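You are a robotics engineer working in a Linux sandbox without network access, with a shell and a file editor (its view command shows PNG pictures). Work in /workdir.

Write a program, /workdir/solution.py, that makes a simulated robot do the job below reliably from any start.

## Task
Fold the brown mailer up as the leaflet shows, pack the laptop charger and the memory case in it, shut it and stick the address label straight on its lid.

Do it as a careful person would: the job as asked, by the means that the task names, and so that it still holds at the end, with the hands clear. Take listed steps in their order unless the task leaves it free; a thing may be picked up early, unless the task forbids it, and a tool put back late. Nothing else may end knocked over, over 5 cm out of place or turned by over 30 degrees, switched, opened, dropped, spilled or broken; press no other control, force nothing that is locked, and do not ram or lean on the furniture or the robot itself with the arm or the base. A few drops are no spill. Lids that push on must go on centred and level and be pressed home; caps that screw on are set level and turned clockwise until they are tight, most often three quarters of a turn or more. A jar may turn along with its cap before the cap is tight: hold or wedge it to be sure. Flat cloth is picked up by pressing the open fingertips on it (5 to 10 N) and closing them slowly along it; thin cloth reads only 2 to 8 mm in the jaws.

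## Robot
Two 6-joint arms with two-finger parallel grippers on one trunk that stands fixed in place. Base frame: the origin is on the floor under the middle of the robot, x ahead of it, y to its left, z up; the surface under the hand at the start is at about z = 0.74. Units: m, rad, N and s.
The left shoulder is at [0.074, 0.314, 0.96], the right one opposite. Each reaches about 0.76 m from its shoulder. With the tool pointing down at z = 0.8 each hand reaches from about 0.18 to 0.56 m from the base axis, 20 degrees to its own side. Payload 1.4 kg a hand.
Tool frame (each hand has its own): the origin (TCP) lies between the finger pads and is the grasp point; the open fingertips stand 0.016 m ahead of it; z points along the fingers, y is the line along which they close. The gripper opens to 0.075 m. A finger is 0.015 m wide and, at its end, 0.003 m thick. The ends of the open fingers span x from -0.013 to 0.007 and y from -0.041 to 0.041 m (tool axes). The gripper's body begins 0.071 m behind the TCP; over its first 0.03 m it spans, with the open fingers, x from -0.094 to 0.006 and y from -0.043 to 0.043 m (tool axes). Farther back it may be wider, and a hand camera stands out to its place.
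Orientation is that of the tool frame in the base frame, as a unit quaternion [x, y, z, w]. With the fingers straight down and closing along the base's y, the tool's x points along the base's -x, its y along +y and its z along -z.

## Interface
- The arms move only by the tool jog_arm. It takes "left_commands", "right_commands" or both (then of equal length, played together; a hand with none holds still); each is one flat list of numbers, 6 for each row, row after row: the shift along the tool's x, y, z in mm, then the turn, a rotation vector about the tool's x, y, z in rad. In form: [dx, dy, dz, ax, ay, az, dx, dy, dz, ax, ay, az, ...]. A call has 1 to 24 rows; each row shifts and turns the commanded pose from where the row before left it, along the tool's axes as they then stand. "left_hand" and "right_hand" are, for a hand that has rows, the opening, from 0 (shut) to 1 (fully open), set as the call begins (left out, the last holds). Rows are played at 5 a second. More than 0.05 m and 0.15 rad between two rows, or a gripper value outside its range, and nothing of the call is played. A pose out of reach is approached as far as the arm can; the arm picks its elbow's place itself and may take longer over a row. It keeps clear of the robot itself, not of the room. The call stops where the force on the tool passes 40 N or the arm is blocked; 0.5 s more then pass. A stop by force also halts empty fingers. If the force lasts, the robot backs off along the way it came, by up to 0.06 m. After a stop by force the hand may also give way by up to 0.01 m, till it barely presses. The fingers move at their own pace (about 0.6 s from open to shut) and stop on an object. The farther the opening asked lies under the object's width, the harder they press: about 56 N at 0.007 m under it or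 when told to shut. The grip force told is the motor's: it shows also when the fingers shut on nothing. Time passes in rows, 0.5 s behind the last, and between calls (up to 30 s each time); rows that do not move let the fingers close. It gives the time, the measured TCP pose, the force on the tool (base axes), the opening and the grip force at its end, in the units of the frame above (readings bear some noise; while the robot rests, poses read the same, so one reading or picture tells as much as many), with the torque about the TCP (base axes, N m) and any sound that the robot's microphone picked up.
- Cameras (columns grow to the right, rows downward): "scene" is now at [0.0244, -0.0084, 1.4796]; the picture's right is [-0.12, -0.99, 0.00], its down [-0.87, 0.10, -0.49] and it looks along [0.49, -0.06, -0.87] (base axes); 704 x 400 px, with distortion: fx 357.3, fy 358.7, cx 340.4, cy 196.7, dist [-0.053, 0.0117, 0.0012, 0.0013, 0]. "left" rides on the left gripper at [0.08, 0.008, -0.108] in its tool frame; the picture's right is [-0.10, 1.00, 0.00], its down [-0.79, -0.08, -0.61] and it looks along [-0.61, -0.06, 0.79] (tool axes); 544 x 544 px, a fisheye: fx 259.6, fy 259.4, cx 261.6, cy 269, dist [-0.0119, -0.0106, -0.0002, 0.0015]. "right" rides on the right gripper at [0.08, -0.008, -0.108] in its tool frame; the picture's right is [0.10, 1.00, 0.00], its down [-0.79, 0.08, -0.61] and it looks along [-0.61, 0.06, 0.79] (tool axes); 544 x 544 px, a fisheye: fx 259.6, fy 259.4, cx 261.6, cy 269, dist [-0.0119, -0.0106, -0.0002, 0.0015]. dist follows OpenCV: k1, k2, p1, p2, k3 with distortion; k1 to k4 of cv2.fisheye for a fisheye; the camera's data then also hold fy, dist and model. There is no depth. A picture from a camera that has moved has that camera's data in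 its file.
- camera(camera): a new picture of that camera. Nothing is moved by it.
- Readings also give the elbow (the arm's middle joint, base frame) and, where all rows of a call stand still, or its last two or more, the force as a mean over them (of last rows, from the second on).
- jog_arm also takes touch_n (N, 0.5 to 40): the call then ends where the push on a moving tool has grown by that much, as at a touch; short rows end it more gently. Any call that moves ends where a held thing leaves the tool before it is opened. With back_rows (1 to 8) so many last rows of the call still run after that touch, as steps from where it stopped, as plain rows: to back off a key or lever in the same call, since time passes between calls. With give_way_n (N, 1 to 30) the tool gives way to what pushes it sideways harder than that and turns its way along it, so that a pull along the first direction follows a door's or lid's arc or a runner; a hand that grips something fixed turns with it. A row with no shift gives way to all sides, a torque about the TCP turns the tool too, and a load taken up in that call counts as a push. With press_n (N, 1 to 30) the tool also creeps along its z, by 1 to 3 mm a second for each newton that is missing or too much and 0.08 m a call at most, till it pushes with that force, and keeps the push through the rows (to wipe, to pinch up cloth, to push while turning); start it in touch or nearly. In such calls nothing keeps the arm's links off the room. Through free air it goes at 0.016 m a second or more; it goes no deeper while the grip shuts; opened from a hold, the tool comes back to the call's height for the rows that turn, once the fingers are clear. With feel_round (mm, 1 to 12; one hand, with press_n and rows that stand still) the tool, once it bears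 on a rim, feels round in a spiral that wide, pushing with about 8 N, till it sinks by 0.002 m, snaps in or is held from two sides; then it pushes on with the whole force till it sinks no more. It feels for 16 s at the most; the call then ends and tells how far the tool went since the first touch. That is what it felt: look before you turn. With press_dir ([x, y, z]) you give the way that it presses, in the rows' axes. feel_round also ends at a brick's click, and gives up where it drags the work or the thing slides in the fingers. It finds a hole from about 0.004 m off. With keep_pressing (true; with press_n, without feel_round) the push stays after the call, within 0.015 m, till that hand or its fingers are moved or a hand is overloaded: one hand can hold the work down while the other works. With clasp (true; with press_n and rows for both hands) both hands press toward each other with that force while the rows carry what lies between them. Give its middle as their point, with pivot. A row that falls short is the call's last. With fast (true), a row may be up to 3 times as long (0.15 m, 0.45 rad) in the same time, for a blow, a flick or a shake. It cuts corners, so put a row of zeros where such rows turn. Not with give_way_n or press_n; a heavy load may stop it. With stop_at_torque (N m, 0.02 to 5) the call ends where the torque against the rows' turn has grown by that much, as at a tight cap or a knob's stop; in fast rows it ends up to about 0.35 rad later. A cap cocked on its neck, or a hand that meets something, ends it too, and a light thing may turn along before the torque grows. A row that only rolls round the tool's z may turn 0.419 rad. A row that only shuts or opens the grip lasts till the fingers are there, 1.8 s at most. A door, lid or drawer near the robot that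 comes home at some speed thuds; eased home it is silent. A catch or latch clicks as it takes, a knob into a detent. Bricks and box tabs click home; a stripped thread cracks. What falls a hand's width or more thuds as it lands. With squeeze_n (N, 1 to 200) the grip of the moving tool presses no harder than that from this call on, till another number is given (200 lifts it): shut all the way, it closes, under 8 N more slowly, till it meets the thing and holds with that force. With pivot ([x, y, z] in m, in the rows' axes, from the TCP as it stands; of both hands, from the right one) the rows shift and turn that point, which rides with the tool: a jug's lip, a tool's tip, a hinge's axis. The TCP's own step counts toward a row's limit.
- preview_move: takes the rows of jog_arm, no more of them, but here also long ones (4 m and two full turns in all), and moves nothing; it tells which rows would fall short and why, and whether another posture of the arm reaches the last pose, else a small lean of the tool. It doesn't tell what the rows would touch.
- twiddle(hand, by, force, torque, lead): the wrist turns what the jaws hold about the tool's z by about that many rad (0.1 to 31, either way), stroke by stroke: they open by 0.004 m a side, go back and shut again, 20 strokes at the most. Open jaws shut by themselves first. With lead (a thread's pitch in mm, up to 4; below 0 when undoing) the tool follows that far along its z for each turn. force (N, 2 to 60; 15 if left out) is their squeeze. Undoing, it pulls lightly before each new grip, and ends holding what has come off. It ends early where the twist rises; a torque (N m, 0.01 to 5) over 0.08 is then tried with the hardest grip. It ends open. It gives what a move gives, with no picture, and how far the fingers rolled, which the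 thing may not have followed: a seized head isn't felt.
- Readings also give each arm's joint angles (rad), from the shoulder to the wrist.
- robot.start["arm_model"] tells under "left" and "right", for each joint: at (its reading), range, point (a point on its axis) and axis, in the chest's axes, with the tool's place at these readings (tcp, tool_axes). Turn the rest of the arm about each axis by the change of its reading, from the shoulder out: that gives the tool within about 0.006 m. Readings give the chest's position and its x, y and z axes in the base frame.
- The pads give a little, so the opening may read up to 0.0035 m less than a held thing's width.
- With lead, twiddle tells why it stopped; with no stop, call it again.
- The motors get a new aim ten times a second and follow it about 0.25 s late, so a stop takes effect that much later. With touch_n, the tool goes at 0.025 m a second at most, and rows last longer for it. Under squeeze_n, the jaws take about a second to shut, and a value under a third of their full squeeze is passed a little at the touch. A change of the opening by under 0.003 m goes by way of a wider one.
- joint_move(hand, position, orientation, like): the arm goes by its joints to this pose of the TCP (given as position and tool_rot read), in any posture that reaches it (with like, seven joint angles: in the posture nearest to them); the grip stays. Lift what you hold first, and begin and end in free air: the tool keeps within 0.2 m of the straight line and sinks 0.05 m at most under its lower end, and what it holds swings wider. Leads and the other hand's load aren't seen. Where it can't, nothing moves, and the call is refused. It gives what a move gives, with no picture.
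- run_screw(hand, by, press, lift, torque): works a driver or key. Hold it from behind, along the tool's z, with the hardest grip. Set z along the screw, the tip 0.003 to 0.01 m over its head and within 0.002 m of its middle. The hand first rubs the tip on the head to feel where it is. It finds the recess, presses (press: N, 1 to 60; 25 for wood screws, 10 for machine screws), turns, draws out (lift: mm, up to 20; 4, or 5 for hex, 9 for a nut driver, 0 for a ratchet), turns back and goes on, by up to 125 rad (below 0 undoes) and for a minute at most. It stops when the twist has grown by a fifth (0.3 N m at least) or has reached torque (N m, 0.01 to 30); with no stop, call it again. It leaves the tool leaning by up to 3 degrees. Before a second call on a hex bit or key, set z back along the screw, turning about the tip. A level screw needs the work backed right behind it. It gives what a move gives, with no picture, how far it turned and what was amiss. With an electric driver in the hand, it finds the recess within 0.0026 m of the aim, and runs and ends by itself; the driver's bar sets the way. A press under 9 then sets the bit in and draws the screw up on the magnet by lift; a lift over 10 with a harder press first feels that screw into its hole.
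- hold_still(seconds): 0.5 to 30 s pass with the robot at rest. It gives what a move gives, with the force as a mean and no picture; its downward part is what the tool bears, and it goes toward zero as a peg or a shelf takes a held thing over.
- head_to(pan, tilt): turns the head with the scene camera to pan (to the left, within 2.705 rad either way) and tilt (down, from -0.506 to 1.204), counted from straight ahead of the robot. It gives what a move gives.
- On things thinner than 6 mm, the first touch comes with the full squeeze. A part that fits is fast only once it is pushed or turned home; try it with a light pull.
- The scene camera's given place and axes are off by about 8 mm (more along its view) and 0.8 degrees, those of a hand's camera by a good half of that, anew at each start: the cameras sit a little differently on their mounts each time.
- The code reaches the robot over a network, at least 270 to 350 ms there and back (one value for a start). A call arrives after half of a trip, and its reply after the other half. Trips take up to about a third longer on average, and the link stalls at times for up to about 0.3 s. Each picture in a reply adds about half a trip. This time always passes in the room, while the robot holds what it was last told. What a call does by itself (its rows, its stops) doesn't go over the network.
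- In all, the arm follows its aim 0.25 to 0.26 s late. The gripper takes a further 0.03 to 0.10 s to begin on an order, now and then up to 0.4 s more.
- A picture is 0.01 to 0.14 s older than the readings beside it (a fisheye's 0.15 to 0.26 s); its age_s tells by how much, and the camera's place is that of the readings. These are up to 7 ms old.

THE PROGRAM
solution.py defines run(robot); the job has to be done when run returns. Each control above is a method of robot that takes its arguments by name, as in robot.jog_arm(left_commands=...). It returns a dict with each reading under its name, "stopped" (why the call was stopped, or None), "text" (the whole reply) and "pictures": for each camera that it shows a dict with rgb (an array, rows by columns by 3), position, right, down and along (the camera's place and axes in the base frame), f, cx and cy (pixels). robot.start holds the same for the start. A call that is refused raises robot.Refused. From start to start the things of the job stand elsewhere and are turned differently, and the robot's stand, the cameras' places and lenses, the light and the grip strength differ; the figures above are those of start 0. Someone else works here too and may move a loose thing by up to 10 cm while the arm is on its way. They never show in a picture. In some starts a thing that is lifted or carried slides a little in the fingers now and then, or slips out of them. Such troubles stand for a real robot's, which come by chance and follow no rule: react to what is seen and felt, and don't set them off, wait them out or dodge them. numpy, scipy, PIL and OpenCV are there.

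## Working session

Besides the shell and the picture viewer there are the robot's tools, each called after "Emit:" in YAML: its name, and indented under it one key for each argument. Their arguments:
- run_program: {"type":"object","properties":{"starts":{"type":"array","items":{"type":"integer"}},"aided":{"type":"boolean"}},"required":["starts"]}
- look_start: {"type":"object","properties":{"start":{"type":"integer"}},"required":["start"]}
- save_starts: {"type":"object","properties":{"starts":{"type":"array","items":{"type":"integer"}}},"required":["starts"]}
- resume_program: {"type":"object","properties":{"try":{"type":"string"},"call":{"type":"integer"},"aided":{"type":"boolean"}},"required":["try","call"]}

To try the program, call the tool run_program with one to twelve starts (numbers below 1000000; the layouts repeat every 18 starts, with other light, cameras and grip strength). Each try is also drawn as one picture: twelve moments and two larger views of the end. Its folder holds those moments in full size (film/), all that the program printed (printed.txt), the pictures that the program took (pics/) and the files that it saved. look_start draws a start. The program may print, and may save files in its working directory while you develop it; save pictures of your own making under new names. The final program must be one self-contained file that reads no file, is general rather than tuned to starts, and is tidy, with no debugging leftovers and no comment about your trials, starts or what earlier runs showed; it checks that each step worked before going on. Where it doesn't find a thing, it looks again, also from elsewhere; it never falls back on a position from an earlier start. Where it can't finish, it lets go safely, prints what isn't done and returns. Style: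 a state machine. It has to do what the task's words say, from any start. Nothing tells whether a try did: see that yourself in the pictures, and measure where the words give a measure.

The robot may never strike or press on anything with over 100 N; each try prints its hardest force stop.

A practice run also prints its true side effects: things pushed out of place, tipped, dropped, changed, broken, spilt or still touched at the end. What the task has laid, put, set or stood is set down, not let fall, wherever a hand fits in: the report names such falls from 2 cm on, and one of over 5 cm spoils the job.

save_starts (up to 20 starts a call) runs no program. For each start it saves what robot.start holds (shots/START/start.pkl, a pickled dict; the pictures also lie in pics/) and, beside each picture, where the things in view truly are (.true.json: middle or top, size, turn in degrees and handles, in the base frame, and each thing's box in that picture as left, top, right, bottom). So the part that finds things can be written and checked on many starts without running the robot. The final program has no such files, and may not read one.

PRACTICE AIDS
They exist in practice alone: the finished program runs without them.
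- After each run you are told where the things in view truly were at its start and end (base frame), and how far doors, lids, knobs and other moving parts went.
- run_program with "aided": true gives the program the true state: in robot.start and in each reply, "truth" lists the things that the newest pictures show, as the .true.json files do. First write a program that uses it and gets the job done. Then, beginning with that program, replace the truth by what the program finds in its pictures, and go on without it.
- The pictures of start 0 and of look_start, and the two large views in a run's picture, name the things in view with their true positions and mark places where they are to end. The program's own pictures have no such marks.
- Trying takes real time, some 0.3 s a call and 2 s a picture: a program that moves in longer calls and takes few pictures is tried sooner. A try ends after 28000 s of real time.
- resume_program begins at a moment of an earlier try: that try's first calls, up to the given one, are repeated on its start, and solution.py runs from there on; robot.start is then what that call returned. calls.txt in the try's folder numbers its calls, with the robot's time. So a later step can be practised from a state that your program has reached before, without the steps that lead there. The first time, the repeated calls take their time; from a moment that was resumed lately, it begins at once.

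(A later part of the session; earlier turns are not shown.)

Emit:
run_program:
  starts: [8,9,10,12,13,17,5]
  aided: true

```text
start 8: the program ran to its end; ended at 822 s after 371 calls; force stops 1, the hardest at 40 N; side effects: return box right side is still touched; picture: runs/064_start8/film.png
truly, at the start (base frame, m): brown mailer middle [0.374, -0.097, 0.741], turned -117.0 degrees; laptop charger middle [0.419, 0.242, 0.751], turned -92.0 degrees; brown mailer inside top [0.377, -0.099, 0.743], turned -117.0 degrees; memory case middle [0.614, 0.098, 0.748], turned -122.0 degrees; address label middle [0.533, -0.454, 0.815], turned -59.0 degrees; brown mailer right outer wall middle [0.314, -0.212, 0.741], turned to 0.0 degrees (shut 90.0, open 0.0); brown mailer right wall top middle [0.299, -0.243, 0.741], turned to 0.0 degrees (shut 90.0, open 0.0); brown mailer right back ear middle [0.4, -0.247, 0.741], turned to 0.0 degrees (shut 90.0, open 0.0); brown mailer right inner wall middle [0.283, -0.274, 0.741], turned to 0.0 degrees (shut 90.0, open 0.0); brown mailer right front ear middle [0.236, -0.164, 0.741], turned to -0.0 degrees (shut 90.0, open 0.0); brown mailer back wall middle [0.457, -0.139, 0.741], turned to -0.0 degrees (shut 90.0, open 0.0); brown mailer front wall middle [0.291, -0.054, 0.741], turned to 0.0 degrees (shut 90.0, open 0.0); brown mailer left front ear middle [0.348, 0.054, 0.741], turned to -0.0 degrees (shut 90.0, open 0.0); brown mailer right lid wing middle [0.488, -0.279, 0.741], turned to 0.0 degrees (shut 90.0, open 0.0); brown mailer lid middle [0.538, -0.181, 0.741], turned to -0.0 degrees (shut 90.0, open 0.0); brown mailer left outer wall middle [0.433, 0.019, 0.741], turned to 0.0 degrees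 (shut 90.0, open 0.0)
truly, at the end (base frame, m): brown mailer middle [0.278, -0.149, 0.741], turned -142.0 degrees; laptop charger middle [0.284, -0.158, 0.754], turned -145.0 degrees; brown mailer inside top [0.28, -0.152, 0.743], turned -142.0 degrees; memory case middle [0.389, -0.039, 0.748], turned -63.0 degrees; address label middle [0.533, -0.454, 0.815], turned -59.0 degrees; brown mailer left wall top middle [0.386, -0.065, 0.794], turned to 44.7 degrees (shut 90.0, open 0.0); brown mailer left inner wall middle [0.362, -0.083, 0.804], turned to 71.2 degrees (shut 90.0, open 0.0); brown mailer left front ear middle [0.332, -0.059, 0.774], turned to 83.2 degrees (shut 90.0, open 0.0); brown mailer left outer wall middle [0.37, -0.076, 0.766], turned to 51.3 degrees (shut 90.0, open 0.0); brown mailer left lid wing middle [0.407, -0.137, 0.865], turned to 13.6 degrees (shut 90.0, open 0.0); brown mailer front wall middle [0.238, -0.099, 0.773], turned to 84.4 degrees (shut 90.0, open 0.0); brown mailer lid middle [0.324, -0.209, 0.863], turned to -6.6 degrees (shut 90.0, open 0.0); brown mailer right lid wing middle [0.238, -0.278, 0.864], turned to -1.2 degrees (shut 90.0, open 0.0); brown mailer back wall middle [0.317, -0.199, 0.773], turned to 86.5 degrees (shut 90.0, open 0.0); brown mailer tuck flap middle [0.334, -0.221, 0.95], turned to -0.8 degrees (shut 90.0, open 0.0); brown mailer right wall top middle [0.203, -0.208, 0.805], turned to 76.1 degrees (shut 90.0, open 0.0)
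truly, parts that move: brown mailer right outer wall turns from 90 (shut) to 0 (open) degrees: 0 at the start, -0.1 to 90.4 on the way, 89.7 at the end; brown mailer right wall top turns from 90 (shut) to 0 (open) degrees: 0 at the start, -2.1 to 80.2 on the way, 76.1 at the end; brown mailer right back ear turns from 90 (shut) to 0 (open) degrees: 0 at the start, -1.7 to 146.2 on the way, 89.5 at the end; brown mailer right inner wall turns from 90 (shut) to 0 (open) degrees: 0 at the start, 0 to 131.7 on the way, 102.9 at the end; brown mailer right front ear turns from 90 (shut) to 0 (open) degrees: -0 at the start, -10.9 to 153.9 on the way, 89.5 at the end; brown mailer back wall turns from 90 (shut) to 0 (open) degrees: -0 at the start, -0.4 to 139.6 on the way, 86.5 at the end; brown mailer front wall turns from 90 (shut) to 0 (open) degrees: 0 at the start, 0 to 140.1 on the way, 84.4 at the end; brown mailer left front ear turns from 90 (shut) to 0 (open) degrees: -0 at the start, -10.9 to 154.5 on the way, 83.2 at the end

start 9: the program ran to its end; ended at 740 s after 292 calls; force stops 5, the hardest at 44 N; side effects: none; picture: runs/064_start9/film.png
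truly, at the start (base frame, m): brown mailer middle [0.329, -0.032, 0.741], turned -98.0 degrees; laptop charger middle [0.198, 0.213, 0.751], turned -81.0 degrees; brown mailer inside top [0.332, -0.033, 0.743], turned -98.0 degrees; memory case middle [0.336, 0.338, 0.748], turned -9.0 degrees; address label middle [0.417, -0.379, 0.815], turned -112.0 degrees; brown mailer right outer wall middle [0.31, -0.161, 0.742], turned to -0.0 degrees (shut 90.0, open 0.0); brown mailer left wall top middle [0.352, 0.131, 0.741], turned to 0.0 degrees (shut 90.0, open 0.0); brown mailer left inner wall middle [0.357, 0.165, 0.741], turned to 0.0 degrees (shut 90.0, open 0.0); brown mailer left outer wall middle [0.347, 0.097, 0.741], turned to -0.0 degrees (shut 90.0, open 0.0); brown mailer left front ear middle [0.255, 0.102, 0.742], turned to -0.0 degrees (shut 90.0, open 0.0); brown mailer right wall top middle [0.305, -0.195, 0.742], turned to 0.0 degrees (shut 90.0, open 0.0); brown mailer right front ear middle [0.22, -0.14, 0.742], turned to -0.0 degrees (shut 90.0, open 0.0); brown mailer right back ear middle [0.402, -0.166, 0.741], turned to 0.0 degrees (shut 90.0, open 0.0); brown mailer right inner wall middle [0.3, -0.229, 0.741], turned to 0.0 degrees (shut 90.0, open 0.0); brown mailer front wall middle [0.237, -0.019, 0.742], turned to 0.0 degrees (shut 90.0, open 0.0); brown mailer back wall middle [0.421, -0.045, 0.741], turned to 0.0 degrees (shut 90.0, open 0.0)
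truly, at the end (base frame, m): brown mailer middle [0.372, -0.001, 0.741], turned -109.0 degrees; laptop charger middle [0.275, 0.312, 0.751], turned -90.0 degrees; brown mailer inside top [0.376, -0.002, 0.743], turned -109.0 degrees; memory case middle [0.449, 0.269, 0.748], turned -91.0 degrees; address label middle [0.417, -0.379, 0.815], turned -112.0 degrees; red plug middle [0.219, 0.465, 0.745], turned -90.0 degrees; label feeder middle [0.441, -0.388, 0.777], turned -112.0 degrees; red lead middle [0.37, 0.465, 0.743]; yellow plug middle [0.218, 0.575, 0.746], turned -90.0 degrees; yellow lead middle [0.37, 0.575, 0.743]; new keyboard middle [0.36, -0.615, 0.751], turned 0.0 degrees; brown mailer right inner wall middle [0.309, -0.188, 0.75], turned to 15.4 degrees (shut 90.0, open 0.0); orange plug middle [0.22, 0.63, 0.744], turned -90.0 degrees; brown mailer right lid wing middle [0.415, -0.131, 0.863], turned to -1.3 degrees (shut 90.0, open 0.0); orange lead middle [0.37, 0.628, 0.743]; red plug middle [0.522, 0.465, 0.745], turned -90.0 degrees
truly, parts that move: brown mailer right outer wall turns from 90 (shut) to 0 (open) degrees: -0 at the start, -0.2 to 0.8 on the way, 0.2 at the end; brown mailer left wall top turns from 90 (shut) to 0 (open) degrees: 0 at the start, -4.4 to 80.2 on the way, 78.4 at the end; brown mailer left inner wall turns from 90 (shut) to 0 (open) degrees: 0 at the start, 0 to 123.9 on the way, 100.8 at the end; brown mailer left outer wall turns from 90 (shut) to 0 (open) degrees: -0 at the start, -1 to 92.2 on the way, 89.7 at the end; brown mailer left front ear turns from 90 (shut) to 0 (open) degrees: -0 at the start, -8.2 to 151.1 on the way, 89.6 at the end; brown mailer right wall top turns from 90 (shut) to 0 (open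) degrees: 0 at the start, 0 to 5.4 on the way, 0.2 at the end; brown mailer right front ear turns from 90 (shut) to 0 (open) degrees: -0 at the start, -8.2 to 155.3 on the way, 76.4 at the end; brown mailer right back ear turns from 90 (shut) to 0 (open) degrees: 0 at the start, -0.8 to 145 on the way, 78 at the end

start 10: the program ran to its end; ended at 550 s after 194 calls; force stops 0; side effects: none; picture: runs/064_start10/film.png
truly, at the start (base frame, m): brown mailer middle [0.312, 0.046, 0.741], turned -92.0 degrees; laptop charger middle [0.317, 0.352, 0.751], turned 79.0 degrees; brown mailer inside top [0.316, 0.046, 0.743], turned -92.0 degrees; memory case middle [0.615, 0.363, 0.748], turned -148.0 degrees; address label middle [0.524, -0.251, 0.815], turned -73.0 degrees; brown mailer right outer wall middle [0.308, -0.084, 0.741], turned to 0.0 degrees (shut 90.0, open 0.0); brown mailer right front ear middle [0.217, -0.074, 0.741], turned to -0.0 degrees (shut 90.0, open 0.0); brown mailer right wall top middle [0.307, -0.119, 0.741], turned to 0.0 degrees (shut 90.0, open 0.0); brown mailer right inner wall middle [0.306, -0.153, 0.741], turned to 0.0 degrees (shut 90.0, open 0.0); brown mailer left wall top middle [0.318, 0.211, 0.741], turned to 0.0 degrees (shut 90.0, open 0.0); brown mailer left inner wall middle [0.319, 0.245, 0.741], turned to 0.0 degrees (shut 90.0, open 0.0); brown mailer left outer wall middle [0.316, 0.176, 0.741], turned to 0.0 degrees (shut 90.0, open 0.0); brown mailer left back ear middle [0.408, 0.165, 0.741], turned to 0.0 degrees (shut 90.0, open 0.0); brown mailer front wall middle [0.22, 0.049, 0.741], turned to 0.0 degrees (shut 90.0, open 0.0); brown mailer right back ear middle [0.4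, -0.079, 0.741], turned to 0.0 degrees (shut 90.0, open 0.0); brown mailer left front ear middle [0.225, 0.171, 0.741], turned to -0.0 degrees (shut 90.0, open 0.0)
truly, at the end (base frame, m): brown mailer middle [0.358, 0.051, 0.741], turned -94.0 degrees; laptop charger middle [0.274, 0.349, 0.751], turned -90.0 degrees; brown mailer inside top [0.362, 0.051, 0.743], turned -94.0 degrees; memory case middle [0.449, 0.31, 0.748], turned 92.0 degrees; address label middle [0.524, -0.251, 0.815], turned -73.0 degrees; red plug middle [0.269, 0.565, 0.745], turned -90.0 degrees; new keyboard middle [0.41, -0.515, 0.751], turned 0.0 degrees; brown mailer left inner wall middle [0.372, 0.249, 0.75], turned to 15.0 degrees (shut 90.0, open 0.0); red lead middle [0.42, 0.565, 0.743]; brown mailer left wall top middle [0.369, 0.216, 0.742], turned to 0.5 degrees (shut 90.0, open 0.0); brown mailer left front ear middle [0.276, 0.18, 0.749], turned to 0.0 degrees (shut 90.0, open 0.0); brown mailer left lid wing middle [0.467, 0.153, 0.859], turned to 18.4 degrees (shut 90.0, open 0.0); retaining cap middle [0.431, -0.646, 0.767], turned -90.0 degrees; yellow plug middle [0.268, 0.675, 0.746], turned -90.0 degrees; brown mailer left outer wall middle [0.367, 0.181, 0.742], turned to 0.0 degrees (shut 90.0, open 0.0); brown mailer right inner wall middle [0.344, -0.146, 0.75], turned to 16.1 degrees (shut 90.0, open 0.0)
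truly, parts that move: brown mailer right outer wall turns from 90 (shut) to 0 (open) degrees: 0 at the start, -0.2 to 0.3 on the way, 0.1 at the end; brown mailer right front ear turns from 90 (shut) to 0 (open) degrees: -0 at the start, -0 to -0 on the way, -0 at the end; brown mailer right wall top turns from 90 (shut) to 0 (open) degrees: 0 at the start, -1.2 to 1.3 on the way, -0.9 at the end; brown mailer right inner wall turns from 90 (shut) to 0 (open) degrees: 0 at the start, 0 to 43.2 on the way, 16.1 at the end; brown mailer left wall top turns from 90 (shut) to 0 (open) degrees: 0 at the start, 0 to 5.7 on the way, 0.5 at the end; brown mailer left inner wall turns from 90 (shut) to 0 (open) degrees: 0 at the start, 0 to 40 on the way, 15 at the end; brown mailer left outer wall turns from 90 (shut) to 0 (open) degrees: 0 at the start, -0.2 to 0.2 on the way, 0 at the end; brown mailer left back ear turns from 90 (shut) to 0 (open) degrees: 0 at the start, -12.5 to 0.3 on the way, -1.1 at the end

start 12: the program ran to its end; ended at 286 s after 142 calls; force stops 2, the hardest at 40 N; side effects: none; picture: runs/064_start12/film.png
truly, at the start (base frame, m): brown mailer middle [0.325, -0.125, 0.741], turned -83.0 degrees; laptop charger middle [0.367, 0.224, 0.751], turned 43.0 degrees; brown mailer inside top [0.329, -0.125, 0.743], turned -83.0 degrees; memory case middle [0.615, 0.172, 0.748], turned 120.0 degrees; address label middle [0.413, -0.418, 0.815], turned -85.0 degrees; brown mailer left inner wall middle [0.302, 0.072, 0.741], turned to 0.0 degrees (shut 90.0, open 0.0); brown mailer left wall top middle [0.306, 0.038, 0.741], turned to 0.0 degrees (shut 90.0, open 0.0); brown mailer right outer wall middle [0.341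, -0.255, 0.741], turned to 0.0 degrees (shut 90.0, open 0.0); brown mailer left outer wall middle [0.31, 0.004, 0.741], turned to 0.0 degrees (shut 90.0, open 0.0); brown mailer right wall top middle [0.345, -0.289, 0.741], turned to 0.0 degrees (shut 90.0, open 0.0); brown mailer left front ear middle [0.22, -0.015, 0.741], turned to -0.0 degrees (shut 90.0, open 0.0); brown mailer right front ear middle [0.249, -0.258, 0.741], turned to -0.0 degrees (shut 90.0, open 0.0); brown mailer right back ear middle [0.431, -0.236, 0.741], turned to 0.0 degrees (shut 90.0, open 0.0); brown mailer right inner wall middle [0.349, -0.323, 0.741], turned to 0.0 degrees (shut 90.0, open 0.0); brown mailer front wall middle [0.233, -0.136, 0.741], turned to 0.0 degrees (shut 90.0, open 0.0); brown mailer back wall middle [0.418, -0.114, 0.741], turned to -0.0 degrees (shut 90.0, open 0.0)
truly, at the end (base frame, m): brown mailer middle [0.328, 0.036, 0.742], turned -92.0 degrees; laptop charger middle [0.265, 0.306, 0.751], turned -98.0 degrees; brown mailer inside top [0.332, 0.036, 0.743], turned -92.0 degrees; memory case middle [0.448, 0.268, 0.748], turned 89.0 degrees; address label middle [0.413, -0.418, 0.815], turned -85.0 degrees; brown mailer left front ear middle [0.241, 0.162, 0.742], turned to 0.4 degrees (shut 90.0, open 0.0); brown mailer front wall middle [0.235, 0.04, 0.742], turned to 0.0 degrees (shut 90.0, open 0.0); brown mailer left outer wall middle [0.333, 0.166, 0.742], turned to 0.1 degrees (shut 90.0, open 0.0); brown mailer left wall top middle [0.334, 0.201, 0.742], turned to -0.6 degrees (shut 90.0, open 0.0); brown mailer left inner wall middle [0.336, 0.235, 0.748], turned to 12.4 degrees (shut 90.0, open 0.0); brown mailer right front ear middle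 [0.232, -0.082, 0.742], turned to 0.4 degrees (shut 90.0, open 0.0); brown mailer left back ear middle [0.424, 0.155, 0.742], turned to 0.2 degrees (shut 90.0, open 0.0); brown mailer back wall middle [0.421, 0.033, 0.742], turned to -0.0 degrees (shut 90.0, open 0.0); brown mailer right outer wall middle [0.323, -0.094, 0.742], turned to 0.1 degrees (shut 90.0, open 0.0); brown mailer right wall top middle [0.322, -0.128, 0.742], turned to -0.7 degrees (shut 90.0, open 0.0); label feeder middle [0.438, -0.415, 0.777], turned -85.0 degrees
truly, parts that move: brown mailer left inner wall turns from 90 (shut) to 0 (open) degrees: 0 at the start, 0 to 13.8 on the way, 12.4 at the end; brown mailer left wall top turns from 90 (shut) to 0 (open) degrees: 0 at the start, -1.7 to 0.5 on the way, -0.6 at the end; brown mailer right outer wall turns from 90 (shut) to 0 (open) degrees: 0 at the start, -0.1 to 0.3 on the way, 0.1 at the end; brown mailer left outer wall turns from 90 (shut) to 0 (open) degrees: 0 at the start, -0.1 to 0.5 on the way, 0.1 at the end; brown mailer right wall top turns from 90 (shut) to 0 (open) degrees: 0 at the start, -1.3 to 0.9 on the way, -0.7 at the end; brown mailer left front ear turns from 90 (shut) to 0 (open) degrees: -0 at the start, -0 to 0.4 on the way, 0.4 at the end; brown mailer right front ear turns from 90 (shut) to 0 (open) degrees: -0 at the start, -0 to 0.4 on the way, 0.4 at the end; brown mailer right back ear turns from 90 (shut) to 0 (open) degrees: 0 at the start, 0 to 0.2 on the way, 0.1 at the end

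start 13: the program ran to its end; ended at 489 s after 177 calls; force stops 0; side effects: none; picture: runs/064_start13/film.png
truly, at the start (base frame, m): brown mailer middle [0.391, 0.05, 0.741], turned -77.0 degrees; laptop charger middle [0.37, 0.407, 0.751], turned 101.0 degrees; brown mailer inside top [0.395, 0.051, 0.743], turned -77.0 degrees; memory case middle [0.533, 0.315, 0.748], turned -70.0 degrees; address label middle [0.536, -0.323, 0.815], turned -64.0 degrees; brown mailer right front ear middle [0.328, -0.089, 0.741], turned to -0.0 degrees (shut 90.0, open 0.0); brown mailer front wall middle [0.3, 0.03, 0.741], turned to 0.0 degrees (shut 90.0, open 0.0); red plug middle [0.319, 0.565, 0.745], turned -90.0 degrees; brown mailer right outer wall middle [0.419, -0.077, 0.741], turned to 0.0 degrees (shut 90.0, open 0.0); brown mailer right wall top middle [0.427, -0.111, 0.741], turned to 0.0 degrees (shut 90.0, open 0.0); brown mailer right inner wall middle [0.435, -0.144, 0.741], turned to 0.0 degrees (shut 90.0, open 0.0); brown mailer left front ear middle [0.274, 0.149, 0.741], turned to -0.0 degrees (shut 90.0, open 0.0); yellow plug middle [0.318, 0.675, 0.746], turned -90.0 degrees; brown mailer right back ear middle [0.507, -0.049, 0.741], turned to 0.0 degrees (shut 90.0, open 0.0); brown mailer back wall middle [0.482, 0.071, 0.741], turned to -0.0 degrees (shut 90.0, open 0.0); brown mailer left outer wall middle [0.362, 0.177, 0.741], turned to 0.0 degrees (shut 90.0, open 0.0)
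truly, at the end (base frame, m): brown mailer middle [0.375, 0.029, 0.741], turned -94.0 degrees; laptop charger middle [0.276, 0.312, 0.751], turned 91.0 degrees; brown mailer inside top [0.379, 0.029, 0.743], turned -94.0 degrees; memory case middle [0.462, 0.273, 0.748], turned -79.0 degrees; address label middle [0.536, -0.323, 0.815], turned -64.0 degrees; red plug middle [0.319, 0.565, 0.745], turned -90.0 degrees; new keyboard middle [0.46, -0.515, 0.751], turned 0.0 degrees; brown mailer left inner wall middle [0.389, 0.227, 0.751], turned to 15.9 degrees (shut 90.0, open 0.0); red lead middle [0.47, 0.565, 0.743]; brown mailer left wall top middle [0.386, 0.194, 0.742], turned to -0.4 degrees (shut 90.0, open 0.0); yellow plug middle [0.318, 0.675, 0.746], turned -90.0 degrees; brown mailer right inner wall middle [0.36, -0.168, 0.75], turned to 16.2 degrees (shut 90.0, open 0.0); brown mailer left front ear middle [0.293, 0.158, 0.749], turned to 0.0 degrees (shut 90.0, open 0.0); label feeder middle [0.56, -0.311, 0.777], turned -64.0 degrees; brown mailer left outer wall middle [0.384, 0.159, 0.742], turned to 0.6 degrees (shut 90.0, open 0.0); retaining cap middle [0.481, -0.646, 0.767], turned -90.0 degrees
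truly, parts that move: brown mailer right front ear turns from 90 (shut) to 0 (open) degrees: -0 at the start, -0 to 0.1 on the way, 0.1 at the end; brown mailer front wall turns from 90 (shut) to 0 (open) degrees: 0 at the start, 0 to 13.6 on the way, 13.5 at the end; brown mailer right outer wall turns from 90 (shut) to 0 (open) degrees: 0 at the start, -0.2 to 0.5 on the way, 0.3 at the end; brown mailer right wall top turns from 90 (shut) to 0 (open) degrees: 0 at the start, -1.3 to 0.6 on the way, -0.8 at the end; brown mailer right inner wall turns from 90 (shut) to 0 (open) degrees: 0 at the start, 0 to 44.1 on the way, 16.2 at the end; brown mailer left front ear turns from 90 (shut) to 0 (open) degrees: -0 at the start, -0 to 0.1 on the way, 0 at the end; brown mailer right back ear turns from 90 (shut) to 0 (open) degrees: 0 at the start, -5.6 to 0 on the way, -5.5 at the end; brown mailer back wall turns from 90 (shut) to 0 (open) degrees: -0 at the start, -0.1 to 142.8 on the way, 71.6 at the end

start 17: the program ran to its end; ended at 820 s after 392 calls; force stops 2, the hardest at 41 N; side effects: none; picture: runs/064_start17/film.png
truly, at the start (base frame, m): brown mailer middle [0.356, -0.06, 0.741], turned -108.0 degrees; laptop charger middle [0.618, 0.205, 0.751], turned -58.0 degrees; brown mailer inside top [0.359, -0.061, 0.743], turned -108.0 degrees; memory case middle [0.37, 0.271, 0.748], turned -109.0 degrees; address label middle [0.496, -0.39, 0.815], turned -64.0 degrees; brown mailer right outer wall middle [0.315, -0.183, 0.741], turned to 0.0 degrees (shut 90.0, open 0.0); brown mailer right front ear middle [0.23, -0.147, 0.741], turned to -0.0 degrees (shut 90.0, open 0.0); brown mailer right wall top middle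 [0.304, -0.216, 0.741], turned to 0.0 degrees (shut 90.0, open 0.0); brown mailer front wall middle [0.268, -0.03, 0.741], turned to 0.0 degrees (shut 90.0, open 0.0); brown mailer right inner wall middle [0.293, -0.249, 0.741], turned to 0.0 degrees (shut 90.0, open 0.0); brown mailer right back ear middle [0.404, -0.205, 0.741], turned to 0.0 degrees (shut 90.0, open 0.0); brown mailer back wall middle [0.444, -0.089, 0.741], turned to -0.0 degrees (shut 90.0, open 0.0); brown mailer left front ear middle [0.307, 0.085, 0.741], turned to -0.0 degrees (shut 90.0, open 0.0); brown mailer left outer wall middle [0.396, 0.064, 0.741], turned to 0.0 degrees (shut 90.0, open 0.0); brown mailer right lid wing middle [0.497, -0.223, 0.741], turned to 0.0 degrees (shut 90.0, open 0.0); brown mailer left wall top middle [0.407, 0.097, 0.741], turned to 0.0 degrees (shut 90.0, open 0.0)
truly, at the end (base frame, m): brown mailer middle [0.49, -0.194, 0.741], turned 39.0 degrees; laptop charger middle [0.434, 0.272, 0.751], turned -91.0 degrees; memory case middle [0.275, 0.315, 0.748], turned -93.0 degrees; address label middle [0.496, -0.39, 0.815], turned -64.0 degrees; red lead middle [0.42, 0.465, 0.743]; red plug middle [0.572, 0.465, 0.745], turned -90.0 degrees; brown mailer left lid wing middle [0.388, -0.244, 0.852], turned to 3.2 degrees (shut 90.0, open 0.0); red plug middle [0.269, 0.465, 0.745], turned -90.0 degrees; brown mailer left wall top middle [0.416, -0.254, 0.805], turned to 79.8 degrees (shut 90.0, open 0.0); brown mailer left outer wall middle [0.414, -0.256, 0.773], turned to 89.6 degrees (shut 90.0, open 0.0); brown mailer tuck flap middle [0.506, -0.214, 0.921], turned to 0.3 degrees (shut 90.0, open 0.0); yellow lead middle [0.42, 0.575, 0.743];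 label feeder middle [0.519, -0.379, 0.777], turned -64.0 degrees; yellow plug middle [0.572, 0.575, 0.746], turned -90.0 degrees; brown mailer lid middle [0.472, -0.172, 0.852], turned to 39.8 degrees (shut 90.0, open 0.0); new keyboard middle [0.41, -0.615, 0.751], turned 0.0 degrees
truly, parts that move: brown mailer right outer wall turns from 90 (shut) to 0 (open) degrees: 0 at the start, -0.1 to 90.4 on the way, 89.6 at the end; brown mailer right front ear turns from 90 (shut) to 0 (open) degrees: -0 at the start, -12.7 to 163.3 on the way, 89.5 at the end; brown mailer right wall top turns from 90 (shut) to 0 (open) degrees: 0 at the start, 0 to 83.9 on the way, 83.3 at the end; brown mailer front wall turns from 90 (shut) to 0 (open) degrees: 0 at the start, 0 to 141 on the way, 83.9 at the end; brown mailer right inner wall turns from 90 (shut) to 0 (open) degrees: 0 at the start, 0 to 108.6 on the way, 99.3 at the end; brown mailer right back ear turns from 90 (shut) to 0 (open) degrees: 0 at the start, -0.1 to 144.7 on the way, 89.5 at the end; brown mailer back wall turns from 90 (shut) to 0 (open) degrees: -0 at the start, -0.7 to 132.9 on the way, 87.7 at the end; brown mailer left front ear turns from 90 (shut) to 0 (open) degrees: -0 at the start, -12.7 to 158.3 on the way, 89.5 at the end

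start 5: the program ran to its end; ended at 585 s after 210 calls; force stops 1, the hardest at 40 N; side effects: none; picture: runs/064_start5/film.png
truly, at the start (base frame, m): brown mailer middle [0.313, 0.056, 0.741], turned -111.0 degrees; laptop charger middle [0.483, 0.305, 0.751], turned 129.0 degrees; brown mailer inside top [0.316, 0.055, 0.743], turned -111.0 degrees; memory case middle [0.296, 0.442, 0.748], turned 133.0 degrees; address label middle [0.527, -0.374, 0.815], turned -65.0 degrees; brown mailer right outer wall middle [0.266, -0.065, 0.741], turned to 0.0 degrees (shut 90.0, open 0.0); brown mailer left wall top middle [0.372, 0.21, 0.741], turned to 0.0 degrees (shut 90.0, open 0.0); brown mailer left outer wall middle [0.359, 0.178, 0.741], turned to 0.0 degrees (shut 90.0, open 0.0); brown mailer left inner wall middle [0.384, 0.242, 0.741], turned to 0.0 degrees (shut 90.0, open 0.0); brown mailer right wall top middle [0.253, -0.098, 0.741], turned to 0.0 degrees (shut 90.0, open 0.0); brown mailer left front ear middle [0.271, 0.203, 0.741], turned to -0.0 degrees (shut 90.0, open 0.0); brown mailer right front ear middle [0.183, -0.025, 0.741], turned to -0.0 degrees (shut 90.0, open 0.0); brown mailer right back ear middle [0.354, -0.091, 0.741], turned to 0.0 degrees (shut 90.0, open 0.0); brown mailer right inner wall middle [0.241, -0.13, 0.741], turned to 0.0 degrees (shut 90.0, open 0.0); brown mailer front wall middle [0.226, 0.089, 0.741], turned to 0.0 degrees (shut 90.0, open 0.0); brown mailer left back ear middle [0.442, 0.138, 0.741], turned to 0.0 degrees (shut 90.0, open 0.0)
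truly, at the end (base frame, m): brown mailer middle [0.365, 0.025, 0.741], turned -93.0 degrees; laptop charger middle [0.452, 0.269, 0.751], turned 95.0 degrees; brown mailer inside top [0.369, 0.025, 0.743], turned -93.0 degrees; memory case middle [0.276, 0.312, 0.748], turned 90.0 degrees; address label middle [0.527, -0.374, 0.815], turned -65.0 degrees; red plug middle [0.269, 0.515, 0.745], turned -90.0 degrees; red lead middle [0.42, 0.515, 0.743]; new keyboard middle [0.41, -0.565, 0.751], turned 0.0 degrees; yellow plug middle [0.268, 0.625, 0.746], turned -90.0 degrees; brown mailer left inner wall middle [0.375, 0.223, 0.751], turned to 15.7 degrees (shut 90.0, open 0.0); label feeder middle [0.551, -0.363, 0.777], turned -65.0 degrees; brown mailer right inner wall middle [0.355, -0.172, 0.75], turned to 16.2 degrees (shut 90.0, open 0.0); brown mailer left wall top middle [0.373, 0.19, 0.742], turned to 0.5 degrees (shut 90.0, open 0.0); yellow lead middle [0.42, 0.625, 0.743]; brown mailer left front ear middle [0.281, 0.152, 0.75], turned to 0.0 degrees (shut 90.0, open 0.0); orange plug middle [0.27, 0.68, 0.744], turned -90.0 degrees
truly, parts that move: brown mailer right outer wall turns from 90 (shut) to 0 (open) degrees: 0 at the start, -0.1 to 0.5 on the way, 0.1 at the end; brown mailer left wall top turns from 90 (shut) to 0 (open) degrees: 0 at the start, 0 to 4.7 on the way, 0.5 at the end; brown mailer left outer wall turns from 90 (shut) to 0 (open) degrees: 0 at the start, -0.2 to 0.3 on the way, 0.2 at the end; brown mailer left inner wall turns from 90 (shut) to 0 (open) degrees: 0 at the start, -0.2 to 41.4 on the way, 15.7 at the end; brown mailer right wall top turns from 90 (shut) to 0 (open) degrees: 0 at the start, -1.3 to 0.9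 on the way, -0.9 at the end; brown mailer left front ear turns from 90 (shut) to 0 (open) degrees: -0 at the start, -0 to 0.1 on the way, 0 at the end; brown mailer right front ear turns from 90 (shut) to 0 (open) degrees: -0 at the start, -0 to -0 on the way, -0 at the end; brown mailer right back ear turns from 90 (shut) to 0 (open) degrees: 0 at the start, -2.1 to 0 on the way, -1.1 at the end
```

```bash
cd /workdir; for d in runs/064_*; do echo "== $d: $(grep MARK $d/out.txt | awk '{printf "%s@%s ", $2, $3}' | sed 's/.*nick_front1/../')"; tail -1 $d/out.txt | cut -c1-150; done; for s in 10 13 5; do echo == $s; grep -A200 "MARK back_wall1" runs/064_start$s/out.txt | grep -E "^#" | head -14 | cut -c1-170; done
```

```text
== runs/064_start10: ..@100 nick_front2@108 back_wall1@108 back_wall2@125 back_wall3@142 front_wall1@142 front_wall2@155 front_wall3@168 front_wall4@181 

== runs/064_start12: ..@106 nick_front2@116 nick_front3@124 nick_front4@132 

== runs/064_start13: ..@100 nick_front2@108 back_wall1@108 back_wall2@125 front_wall1@125 front_wall2@138 front_wall3@151 front_wall4@164 

== runs/064_start17: ..@115 nick_front2@123 nick_front3@131 nick_front4@139 back_wall1@139 back_wall2@156 front_wall1@156 front_wall2@170 left_side1@170 right_side1@217 pack1@250 pack2@261 pack3@267 pack4@274 pack5@287 pack6@294 pack7@308 pack8@322 pack9@336 pack10@350 pack11@364 pack12@378 

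== runs/064_start5: ..@107 nick_front2@115 nick_front3@124 back_wall1@124 back_wall2@141 back_wall3@158 front_wall1@158 front_wall2@171 front_wall3@184 front_wall4@197 

== runs/064_start8: ..@122 nick_front2@130 nick_front3@138 back_wall1@138 back_wall2@155 back_wall3@172 front_wall1@172 front_wall2@185 left_side1@185 right_side1@231 pack1@269 pack2@280 pack3@291 pack4@299 pack5@307 pack6@315 pack7@323 pack8@331 pack9@339 pack10@347 pack11@355 pack12@363 

== runs/064_start9: ..@115 nick_front2@123 back_wall1@123 back_wall2@140 back_wall3@157 back_wall4@174 front_wall1@174 front_wall2@187 front_wall3@200 left_side1@200 right_side1@250 

== 10
#113 hold r(43,-40,-3)F(-0,-0,25)w0 F=13 li=15 lw=18 ri=16 |347,49,-91
#114 beside l(165,191,7)F(0,-2,1)w0 F=13 li=15 lw=18 ri=16 |347,49,-91
#115 under l(85,197,25)F(4,-3,-1)w0 B=6 F=13 L=2 li=15 lw=49 ri=16 |351,45,-94
#116 lift l(80,109,103)F(-1,-2,0)w0 B=69 F=13 L=8 li=15 lw=25 ri=16 |351,45,-94
#117 slide l(77,78,67)F(5,9,2)w0 B=88 F=13 li=15 lw=24 ri=16 |350,44,-94
#118 over l(80,27,45)F(9,2,13)w0 r(44,-38,-2)F(-0,0,25)w0 B=138 F=13 L=-16 lbe=-5 li=15 lw=23 ri=16 |350,44,-94
#123 back done l(230,-41,171)F(1,1,-1)w0 B=71 F=13 L=-7 li=15 lw=23 ri=16 |350,43,-94
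#125 look B=71 F=13 L=-7 li=15 lw=23 ri=16 |350,43,-94
#130 hold r(41,-39,-2)F(1,-1,24)w0 B=71 F=13 L=-7 li=15 lw=23 ri=16 |350,43,-94
#131 beside l(165,191,7)F(-0,-2,0)w0 B=71 F=13 L=-7 li=15 lw=23 ri=16 |350,43,-94
#132 under l(72,192,33)F(1,3,-3)w0 B=71 F=13 L=-7 li=15 lw=23 ri=16 |350,43,-94
#133 lift l(75,104,107)F(-2,-9,2)w0 B=75 F=13 L=-7 li=15 lw=23 ri=16 |350,43,-94
#134 slide l(69,66,58)F(1,-1,-1)w0 B=93 F=13 L=-8 li=15 lw=22 ri=16 |350,43,-94
#135 over l(70,34,35)F(1,7,6)w0 r(41,-39,-2)F(-1,-1,24)w0 B=135 F=13 L=-15 lbe=-2 li=15 lw=22 rbe=-2 ri=16 |350,43,-94
== 13
#113 hold r(40,-38,-1)F(1,-3,26)w0 F=13 li=16 lw=18 ri=16 |357,24,-87
#114 beside l(166,191,7)F(0,-1,1)w0 F=13 li=16 lw=18 ri=16 |357,24,-87
#115 under l(85,197,22)F(4,5,-5)w0 B=5 F=13 L=2 li=16 lw=50 ri=16 |361,21,-90
#116 lift l(81,111,99)F(-2,-5,2)w0 B=66 F=13 L=7 li=16 lw=26 ri=16 |361,21,-90
#117 slide l(77,81,67)F(4,6,1)w0 B=84 F=13 li=16 lw=24 ri=16 |361,20,-90
#118 over l(80,27,45)F(12,1,16)w0 r(42,-37,-1)F(2,0,25)w0 B=138 F=13 L=-21 lbe=-6 li=16 lw=22 ri=16 |361,20,-90
#123 back done l(229,-40,170)F(1,1,0)w0 B=78 F=13 L=-11 lbe=-6 li=16 lw=22 rbe=-6 ri=16 |361,19,-90
#125 look B=78 F=13 L=-11 lbe=-6 li=16 lw=22 rbe=-6 ri=16 |361,19,-90
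#130 hold r(9,15,1)F(3,-2,24)w0 B=78 F=13 L=-11 lbe=-6 li=16 lw=22 rbe=-6 ri=16 |362,21,-90
#131 before l(79,-98,7)F(-1,1,3)w75 B=78 F=13 L=-11 lbe=-6 li=16 lw=22 rbe=-6 ri=16 |362,21,-90
#132 upright [ 75.2 -46.4  57.1] l(77,-9,62)F(-0,-1,-1)w75 B=78 F=14 L=-11 lbe=-6 li=16 lw=22 rbe=-6 ri=16 |364,22,-91
#133 over l(93,33,28)F(0,-1,1)w75 r(9,17,0)F(2,-3,24)w0 B=74 F=14 L=-11 lbe=-6 li=16 lw=19 rbe=-6 ri=16 |364,22,-91
#136 front done l(231,-40,169)F(1,0,1)w75 B=74 F=14 L=-11 lbe=-6 li=16 lw=19 rbe=-6 ri=16 |365,22,-91
#138 look B=74 F=14 L=-11 lbe=-6 li=16 lw=19 rbe=-6 ri=16 |365,22,-91
== 5
#129 hold r(41,-42,-3)F(-2,-1,25)w0 F=16 li=16 lw=17 ri=16 |356,22,-91
#130 beside l(167,192,5)F(0,-1,4)w0 F=16 li=16 lw=17 ri=16 |356,22,-91
#131 under l(88,199,21)F(3,-2,-2)w0 B=4 F=16 li=16 lw=49 ri=16 |358,20,-93
#132 lift l(81,111,101)F(0,1,-0)w0 B=65 F=16 L=8 li=16 lw=24 ri=16 |358,20,-93
#133 slide l(79,83,65)F(4,3,2)w0 B=80 F=16 li=16 lw=24 ri=16 |358,19,-93
#134 over l(81,23,45)F(11,4,12)w0 r(42,-42,-3)F(-0,-0,26)w0 B=138 F=16 L=-17 lbe=-5 li=16 lw=23 ri=16 |358,19,-93
#139 back done l(231,-38,169)F(-0,2,-0)w0 B=72 F=16 L=-7 li=16 lw=23 ri=16 |358,18,-93
#141 look B=72 F=16 L=-7 li=16 lw=23 ri=16 |358,18,-93
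#146 hold r(37,-40,-2)F(2,-1,25)w0 B=72 F=16 L=-7 li=16 lw=23 ri=16 |358,18,-93
#147 beside l(167,192,5)F(0,-4,1)w0 B=72 F=16 L=-7 li=16 lw=23 ri=16 |358,18,-93
#148 under l(74,193,29)F(0,1,-1)w0 B=72 F=16 L=-7 li=16 lw=23 ri=16 |358,18,-93
#149 lift l(78,105,105)F(0,-1,-2)w0 B=73 F=16 L=-7 li=16 lw=23 ri=16 |358,18,-93
#150 slide l(70,68,58)F(-1,3,-0)w0 B=90 F=16 L=-8 li=16 lw=23 ri=16 |358,18,-93
#151 over l(69,31,37)F(1,6,5)w0 r(37,-41,-2)F(1,-1,26)w0 B=135 F=16 L=-16 li=16 lw=23 ri=16 |358,18,-93
```

```bash
cd /workdir && for s in 12 17 5 8 10 9; do echo == $s; sed -n '/MARK nick_front1/,/MARK back_wall1/p' runs/064_start$s/out.txt | grep -E "^#" | grep -vE "nicked" | sed 's/ li=[0-9]* / /; s/ ri=[0-9]* / /; s/lw=[0-9]* //' | head -14 | cut -c1-150; done
```

```text
== 12
#108 down [  50.3 -135.4   -1. ] l(50,-98,-0)F(-1,-2,12)w75 |349,9,-91 left hand out of reach, approached as far as the arm can: ro
#109 felt 10.0 [  50.3 -124.6   -0.6] l(50,-98,0)F(1,-3,13)w54 |348,9,-91 left hand out of reach, approached as far as the arm can: ro
#110 roll 0.0 l(84,-111,8)F(-3,3,17)w20 |336,22,-91
#116 look |334,23,-91 left hand out of reach, approached as far as the arm can: ro
#118 down [  52.7 -134.6   49.8] l(53,-98,51)F(-1,-0,-0)w74 |334,23,-91 left hand out of reach, approached as far as the arm can: ro
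#119 felt 0.0 [  52.5 -124.9   49. ] l(53,-97,50)F(-2,1,0)w56 |334,23,-91 left hand out of reach, approached as far as the arm can: ro
#120 roll 0.1 l(60,-102,6)F(-1,1,1)w44 |336,22,-91 stopped in row 3 (left hand): the force on the tool passed i
#124 look |340,23,-91
#126 down [  51.2 -134.5   34.3] l(51,-98,36)F(0,0,1)w74 |340,23,-91 left hand out of reach, approached as far as the arm can: ro
#127 felt 0.0 [  52.6 -126.    33.6] l(52,-98,35)F(-2,1,-1)w56 |340,23,-91 left hand out of reach, approached as far as the arm can: ro
#128 roll 0.4 l(58,-99,6)F(-4,2,0)w41 |343,22,-91 stopped in row 3 (left hand): the force on the tool passed i
#132 look |348,22,-91
#134 down [  52.1 -137.4   -1.4] l(52,-100,-0)F(-1,-1,10)w74 |348,22,-91 left hand out of reach, approached as far as the arm can: ro
#135 felt 11.2 [  51.7 -126.    -1.1] l(52,-96,-0)F(-4,-1,11)w59 |346,22,-91 left hand out of reach, approached as far as the arm can: ro
== 17
#117 down [  52.2 -135.8   -1.8] l(52,-99,-1)F(-1,-3,18)w75 |352,9,-92 left hand out of reach, approached as far as the arm can: ro
#118 felt 0.6 [  52.6 -129.5   -1.9] l(52,-96,-1)F(-1,-3,18)w66 |351,10,-92 left hand out of reach, approached as far as the arm can: ro
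#119 roll 0.0 l(58,-96,24)F(0,-1,2)w50 F=11 |342,17,-92 stopped in row 3 (left hand): the force on the tool passed i
#123 look F=11 |343,17,-92
#125 down [  50.3 -129.4   -2.2] l(50,-92,-1)F(-0,-0,22)w74 F=11 |343,17,-92 left hand out of reach, approached as far as the arm can: ro
#126 felt 9.8 [  50.6 -125.8   -2.2] l(50,-93,-1)F(-3,-1,22)w66 F=11 |341,18,-92 left hand out of reach, approached as far as the arm can: ro
#127 roll 0.0 l(58,-103,9)F(-1,-0,5)w63 F=10 |343,19,-91 stopped in row 2 (left hand): the force on the tool passed i
#131 look F=11 |348,17,-92
#133 down [  46.6 -127.8   -4.8] l(46,-91,-4)F(0,-2,31)w74 F=11 |348,17,-92
#134 felt 14.6 [  46.6 -124.9   -4.1] l(46,-89,-3)F(-2,-5,29)w71 F=11 |347,17,-92
#135 roll 16.2 l(48,-77,20)F(-2,-1,20)w58 F=50 |353,18,-93
#139 look F=18 |353,18,-93
== 5
#109 down [  51.5 -137.1   -0.2] l(52,-100,0)F(-0,-2,21)w75 |352,21,-91 left hand out of reach, approached as far as the arm can: ro
#110 felt 13.5 [  52.  -126.6   -0.7] l(52,-95,0)F(-1,-2,19)w63 |351,21,-91 left hand out of reach, approached as far as the arm can: ro
#111 roll 0.0 l(62,-101,8)F(-2,-1,5)w62 |354,22,-91 stopped in row 3 (left hand): the force on the tool passed i
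#115 look |355,21,-91
#117 down [  42.6 -133.9   -2.5] l(42,-97,-2)F(-0,-4,28)w74 |355,21,-91
#118 felt 8.7 [  42.1 -125.    -1.4] l(42,-92,-1)F(-1,-5,28)w66 |355,21,-91
#119 roll 0.0 l(43,-78,20)F(-6,5,19)w56 F=16 |356,22,-91
#124 look F=16 |356,22,-91
== 8
#124 down [  50.7 -136.6   -1. ] l(50,-100,-0)F(-1,-2,17)w75 |353,7,-93 left hand out of reach, approached as far as the arm can: ro
#125 felt 13.4 [  50.6 -126.7   -1.5] l(50,-96,-0)F(-2,-1,17)w62 |352,7,-93 left hand out of reach, approached as far as the arm can: ro
#126 roll 0.1 l(57,-97,24)F(-1,1,1)w58 F=11 |341,17,-93 stopped in row 3 (left hand): the force on the tool passed i
#130 look F=11 |342,17,-93
#132 down [  49.2 -127.6   -4.7] l(48,-91,-2)F(1,-5,17)w74 F=11 |342,17,-93 left hand out of reach, approached as far as the arm can: ro
#133 felt 9.5 [  49.1 -122.6   -4.2] l(48,-89,-2)F(-0,-3,18)w67 F=11 |342,17,-93 left hand out of reach, approached as far as the arm can: ro
#134 roll 0.0 l(52,-84,19)F(-6,5,28)w59 F=61 |340,18,-94
#138 look F=27 |335,25,-93
== 10
#102 down [  50.7 -134.5    0.6] l(51,-98,1)F(-0,-3,24)w75 |350,48,-91
#103 felt 14.2 [  51.3 -125.7    0.4] l(51,-93,1)F(-2,-2,20)w65 |349,48,-91
#104 roll 0.0 l(52,-74,12)F(-1,0,16)w28 F=13 |347,49,-91
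#108 look F=13 |346,49,-91
== 9
#117 down [  49.  -134.7   -0.2] l(49,-98,0)F(-1,-1,12)w75 |350,6,-92 left hand out of reach, approached as far as the arm can: ro
#118 felt 10.4 [  49.4 -126.1   -0.4] l(49,-96,0)F(2,-2,14)w60 |349,6,-92 left hand out of reach, approached as far as the arm can: ro
#119 roll 15.7 l(53,-88,19)F(-7,5,27)w59 F=45 |347,6,-93
#123 look F=15 |344,9,-93
```

```bash
cd /workdir && for s in 10 5 9 8 17; do echo == $s; sed -n '/MARK front_wall1/,/MARK left_side1/p' runs/064_start$s/out.txt | grep -E "^#" | grep -vE "done" | sed 's/ li=[0-9]* / /; s/ ri=[0-9]* / /; s/lw=[0-9]* //' | head -10 | cut -c1-150; done
```

```text
== 10
#147 hold r(8,14,-0)F(3,-2,26)w0 B=80 F=13 L=-8 |351,45,-94
#148 before l(78,-99,7)F(-1,0,3)w75 B=80 F=13 L=-8 |351,45,-94
#149 upright [ 75.8 -46.9  59.8] l(77,-10,64)F(0,-3,0)w75 B=80 F=14 L=-8 |352,45,-94
#150 over l(91,30,31)F(0,-3,0)w75 r(9,14,-0)F(4,-3,25)w0 B=72 F=14 L=-8 |352,45,-94
#155 look B=72 F=14 L=-8 |352,45,-94
#160 hold r(8,14,-0)F(3,-2,24)w0 B=72 F=14 L=-8 |353,47,-94
#161 before l(78,-99,8)F(0,-1,1)w75 B=72 F=14 L=-8 |353,47,-94
#162 upright [ 76.  -47.3  60.4] l(77,-10,65)F(0,-3,0)w75 B=72 F=14 L=-8 |354,47,-94
#163 over l(92,31,31)F(0,-2,1)w75 r(8,14,-0)F(3,-3,26)w0 B=72 F=14 L=-8 |354,47,-94
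#168 look B=72 F=14 L=-8 |354,47,-94
== 5
#163 hold r(7,13,-0)F(2,-3,23)w0 B=79 F=16 L=-8 |359,19,-93
#164 before l(76,-96,7)F(1,-0,2)w75 B=79 F=16 L=-8 |359,19,-93
#165 upright [ 72.6 -46.   58.9] l(74,-9,63)F(2,-4,1)w75 B=79 F=16 L=-8 |359,19,-93
#166 over l(94,32,28)F(-1,2,-0)w75 r(6,13,-0)F(3,-2,23)w0 B=70 F=16 L=-8 |359,19,-93
#171 look B=70 F=16 L=-8 |359,20,-93
#176 hold r(6,13,-0)F(3,-3,26)w0 B=70 F=16 L=-8 |361,21,-93
#177 before l(79,-97,5)F(3,-1,3)w75 B=70 F=16 L=-8 |361,21,-93
#178 upright [ 75.5 -48.9  58.5] l(77,-12,62)F(1,-5,1)w75 B=70 F=17 L=-8 |362,22,-94
#179 over l(92,34,26)F(-0,-3,1)w75 r(6,13,-1)F(3,-2,24)w0 B=68 F=17 L=-8 |362,22,-94
#184 look B=68 F=17 L=-8 |362,22,-93
== 9
#179 hold r(5,9,-3)F(7,-1,31)w0 B=80 F=15 L=-6 |349,-4,-105
#180 before l(77,-99,6)F(1,0,1)w74 B=80 F=15 L=-6 |349,-4,-105
#181 upright [ 80.8 -91.7  51.5] l(82,-54,50)F(0,-8,1)w75 B=79 F=54 L=-6 |350,-3,-105
#182 over l(83,-64,49)F(-1,2,-2)w74 r(-5,16,6)F(-0,0,0)w0 B=78 F=25 L=-6 |357,-3,-108 stopped in row 2 (right hand): the force on the tool passed 
#187 look B=78 F=25 L=-6 |357,-3,-108
#192 hold r(16,7,-2)F(4,-3,27)w0 B=77 F=25 L=-6 |361,1,-108
#193 before l(79,-84,7)F(1,0,5)w74 B=77 F=25 L=-6 |361,1,-108
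#194 upright [ 80.5 -64.   53.6] l(81,-27,56)F(1,-6,-2)w75 B=77 F=84 L=-6 |361,1,-108
#195 over l(84,16,40)F(-2,-2,7)w75 r(16,7,-2)F(4,-2,26)w0 B=77 F=138 L=-6 lfe=-5 rfe=-5 |361,1,-108
#200 look B=77 F=83 L=-6 |361,1,-108
== 8
#177 hold r(9,17,3)F(4,-4,25)w0 B=78 F=27 L=-6 |341,20,-96
#178 before l(76,-94,8)F(1,0,2)w75 B=78 F=27 L=-6 |341,20,-96
#179 upright [ 79.8 -73.1  54.8] l(81,-36,55)F(1,-5,0)w75 B=78 F=76 L=-6 |341,21,-96
#180 over l(83,19,40)F(0,-6,9)w75 r(9,17,3)F(4,-4,26)w0 B=78 F=139 L=-6 lfe=-7 rfe=-7 |341,21,-96
#185 look B=78 F=83 L=-6 |342,21,-97
== 17
#161 hold r(8,15,2)F(2,-2,24)w0 B=75 F=18 |357,13,-97
#162 before l(72,-88,4)F(7,-2,20)w75 B=75 F=18 |357,13,-97
#163 upright [ 74.  -69.   46.1] l(75,-31,47)F(1,-6,3)w75 B=75 F=81 |357,13,-97
#164 over l(77,8,28)F(1,-6,12)w75 r(8,15,2)F(3,-3,25)w0 B=75 F=139 lfe=-8 rfe=-8 |358,13,-97
#170 look B=75 F=84 |358,14,-97
```

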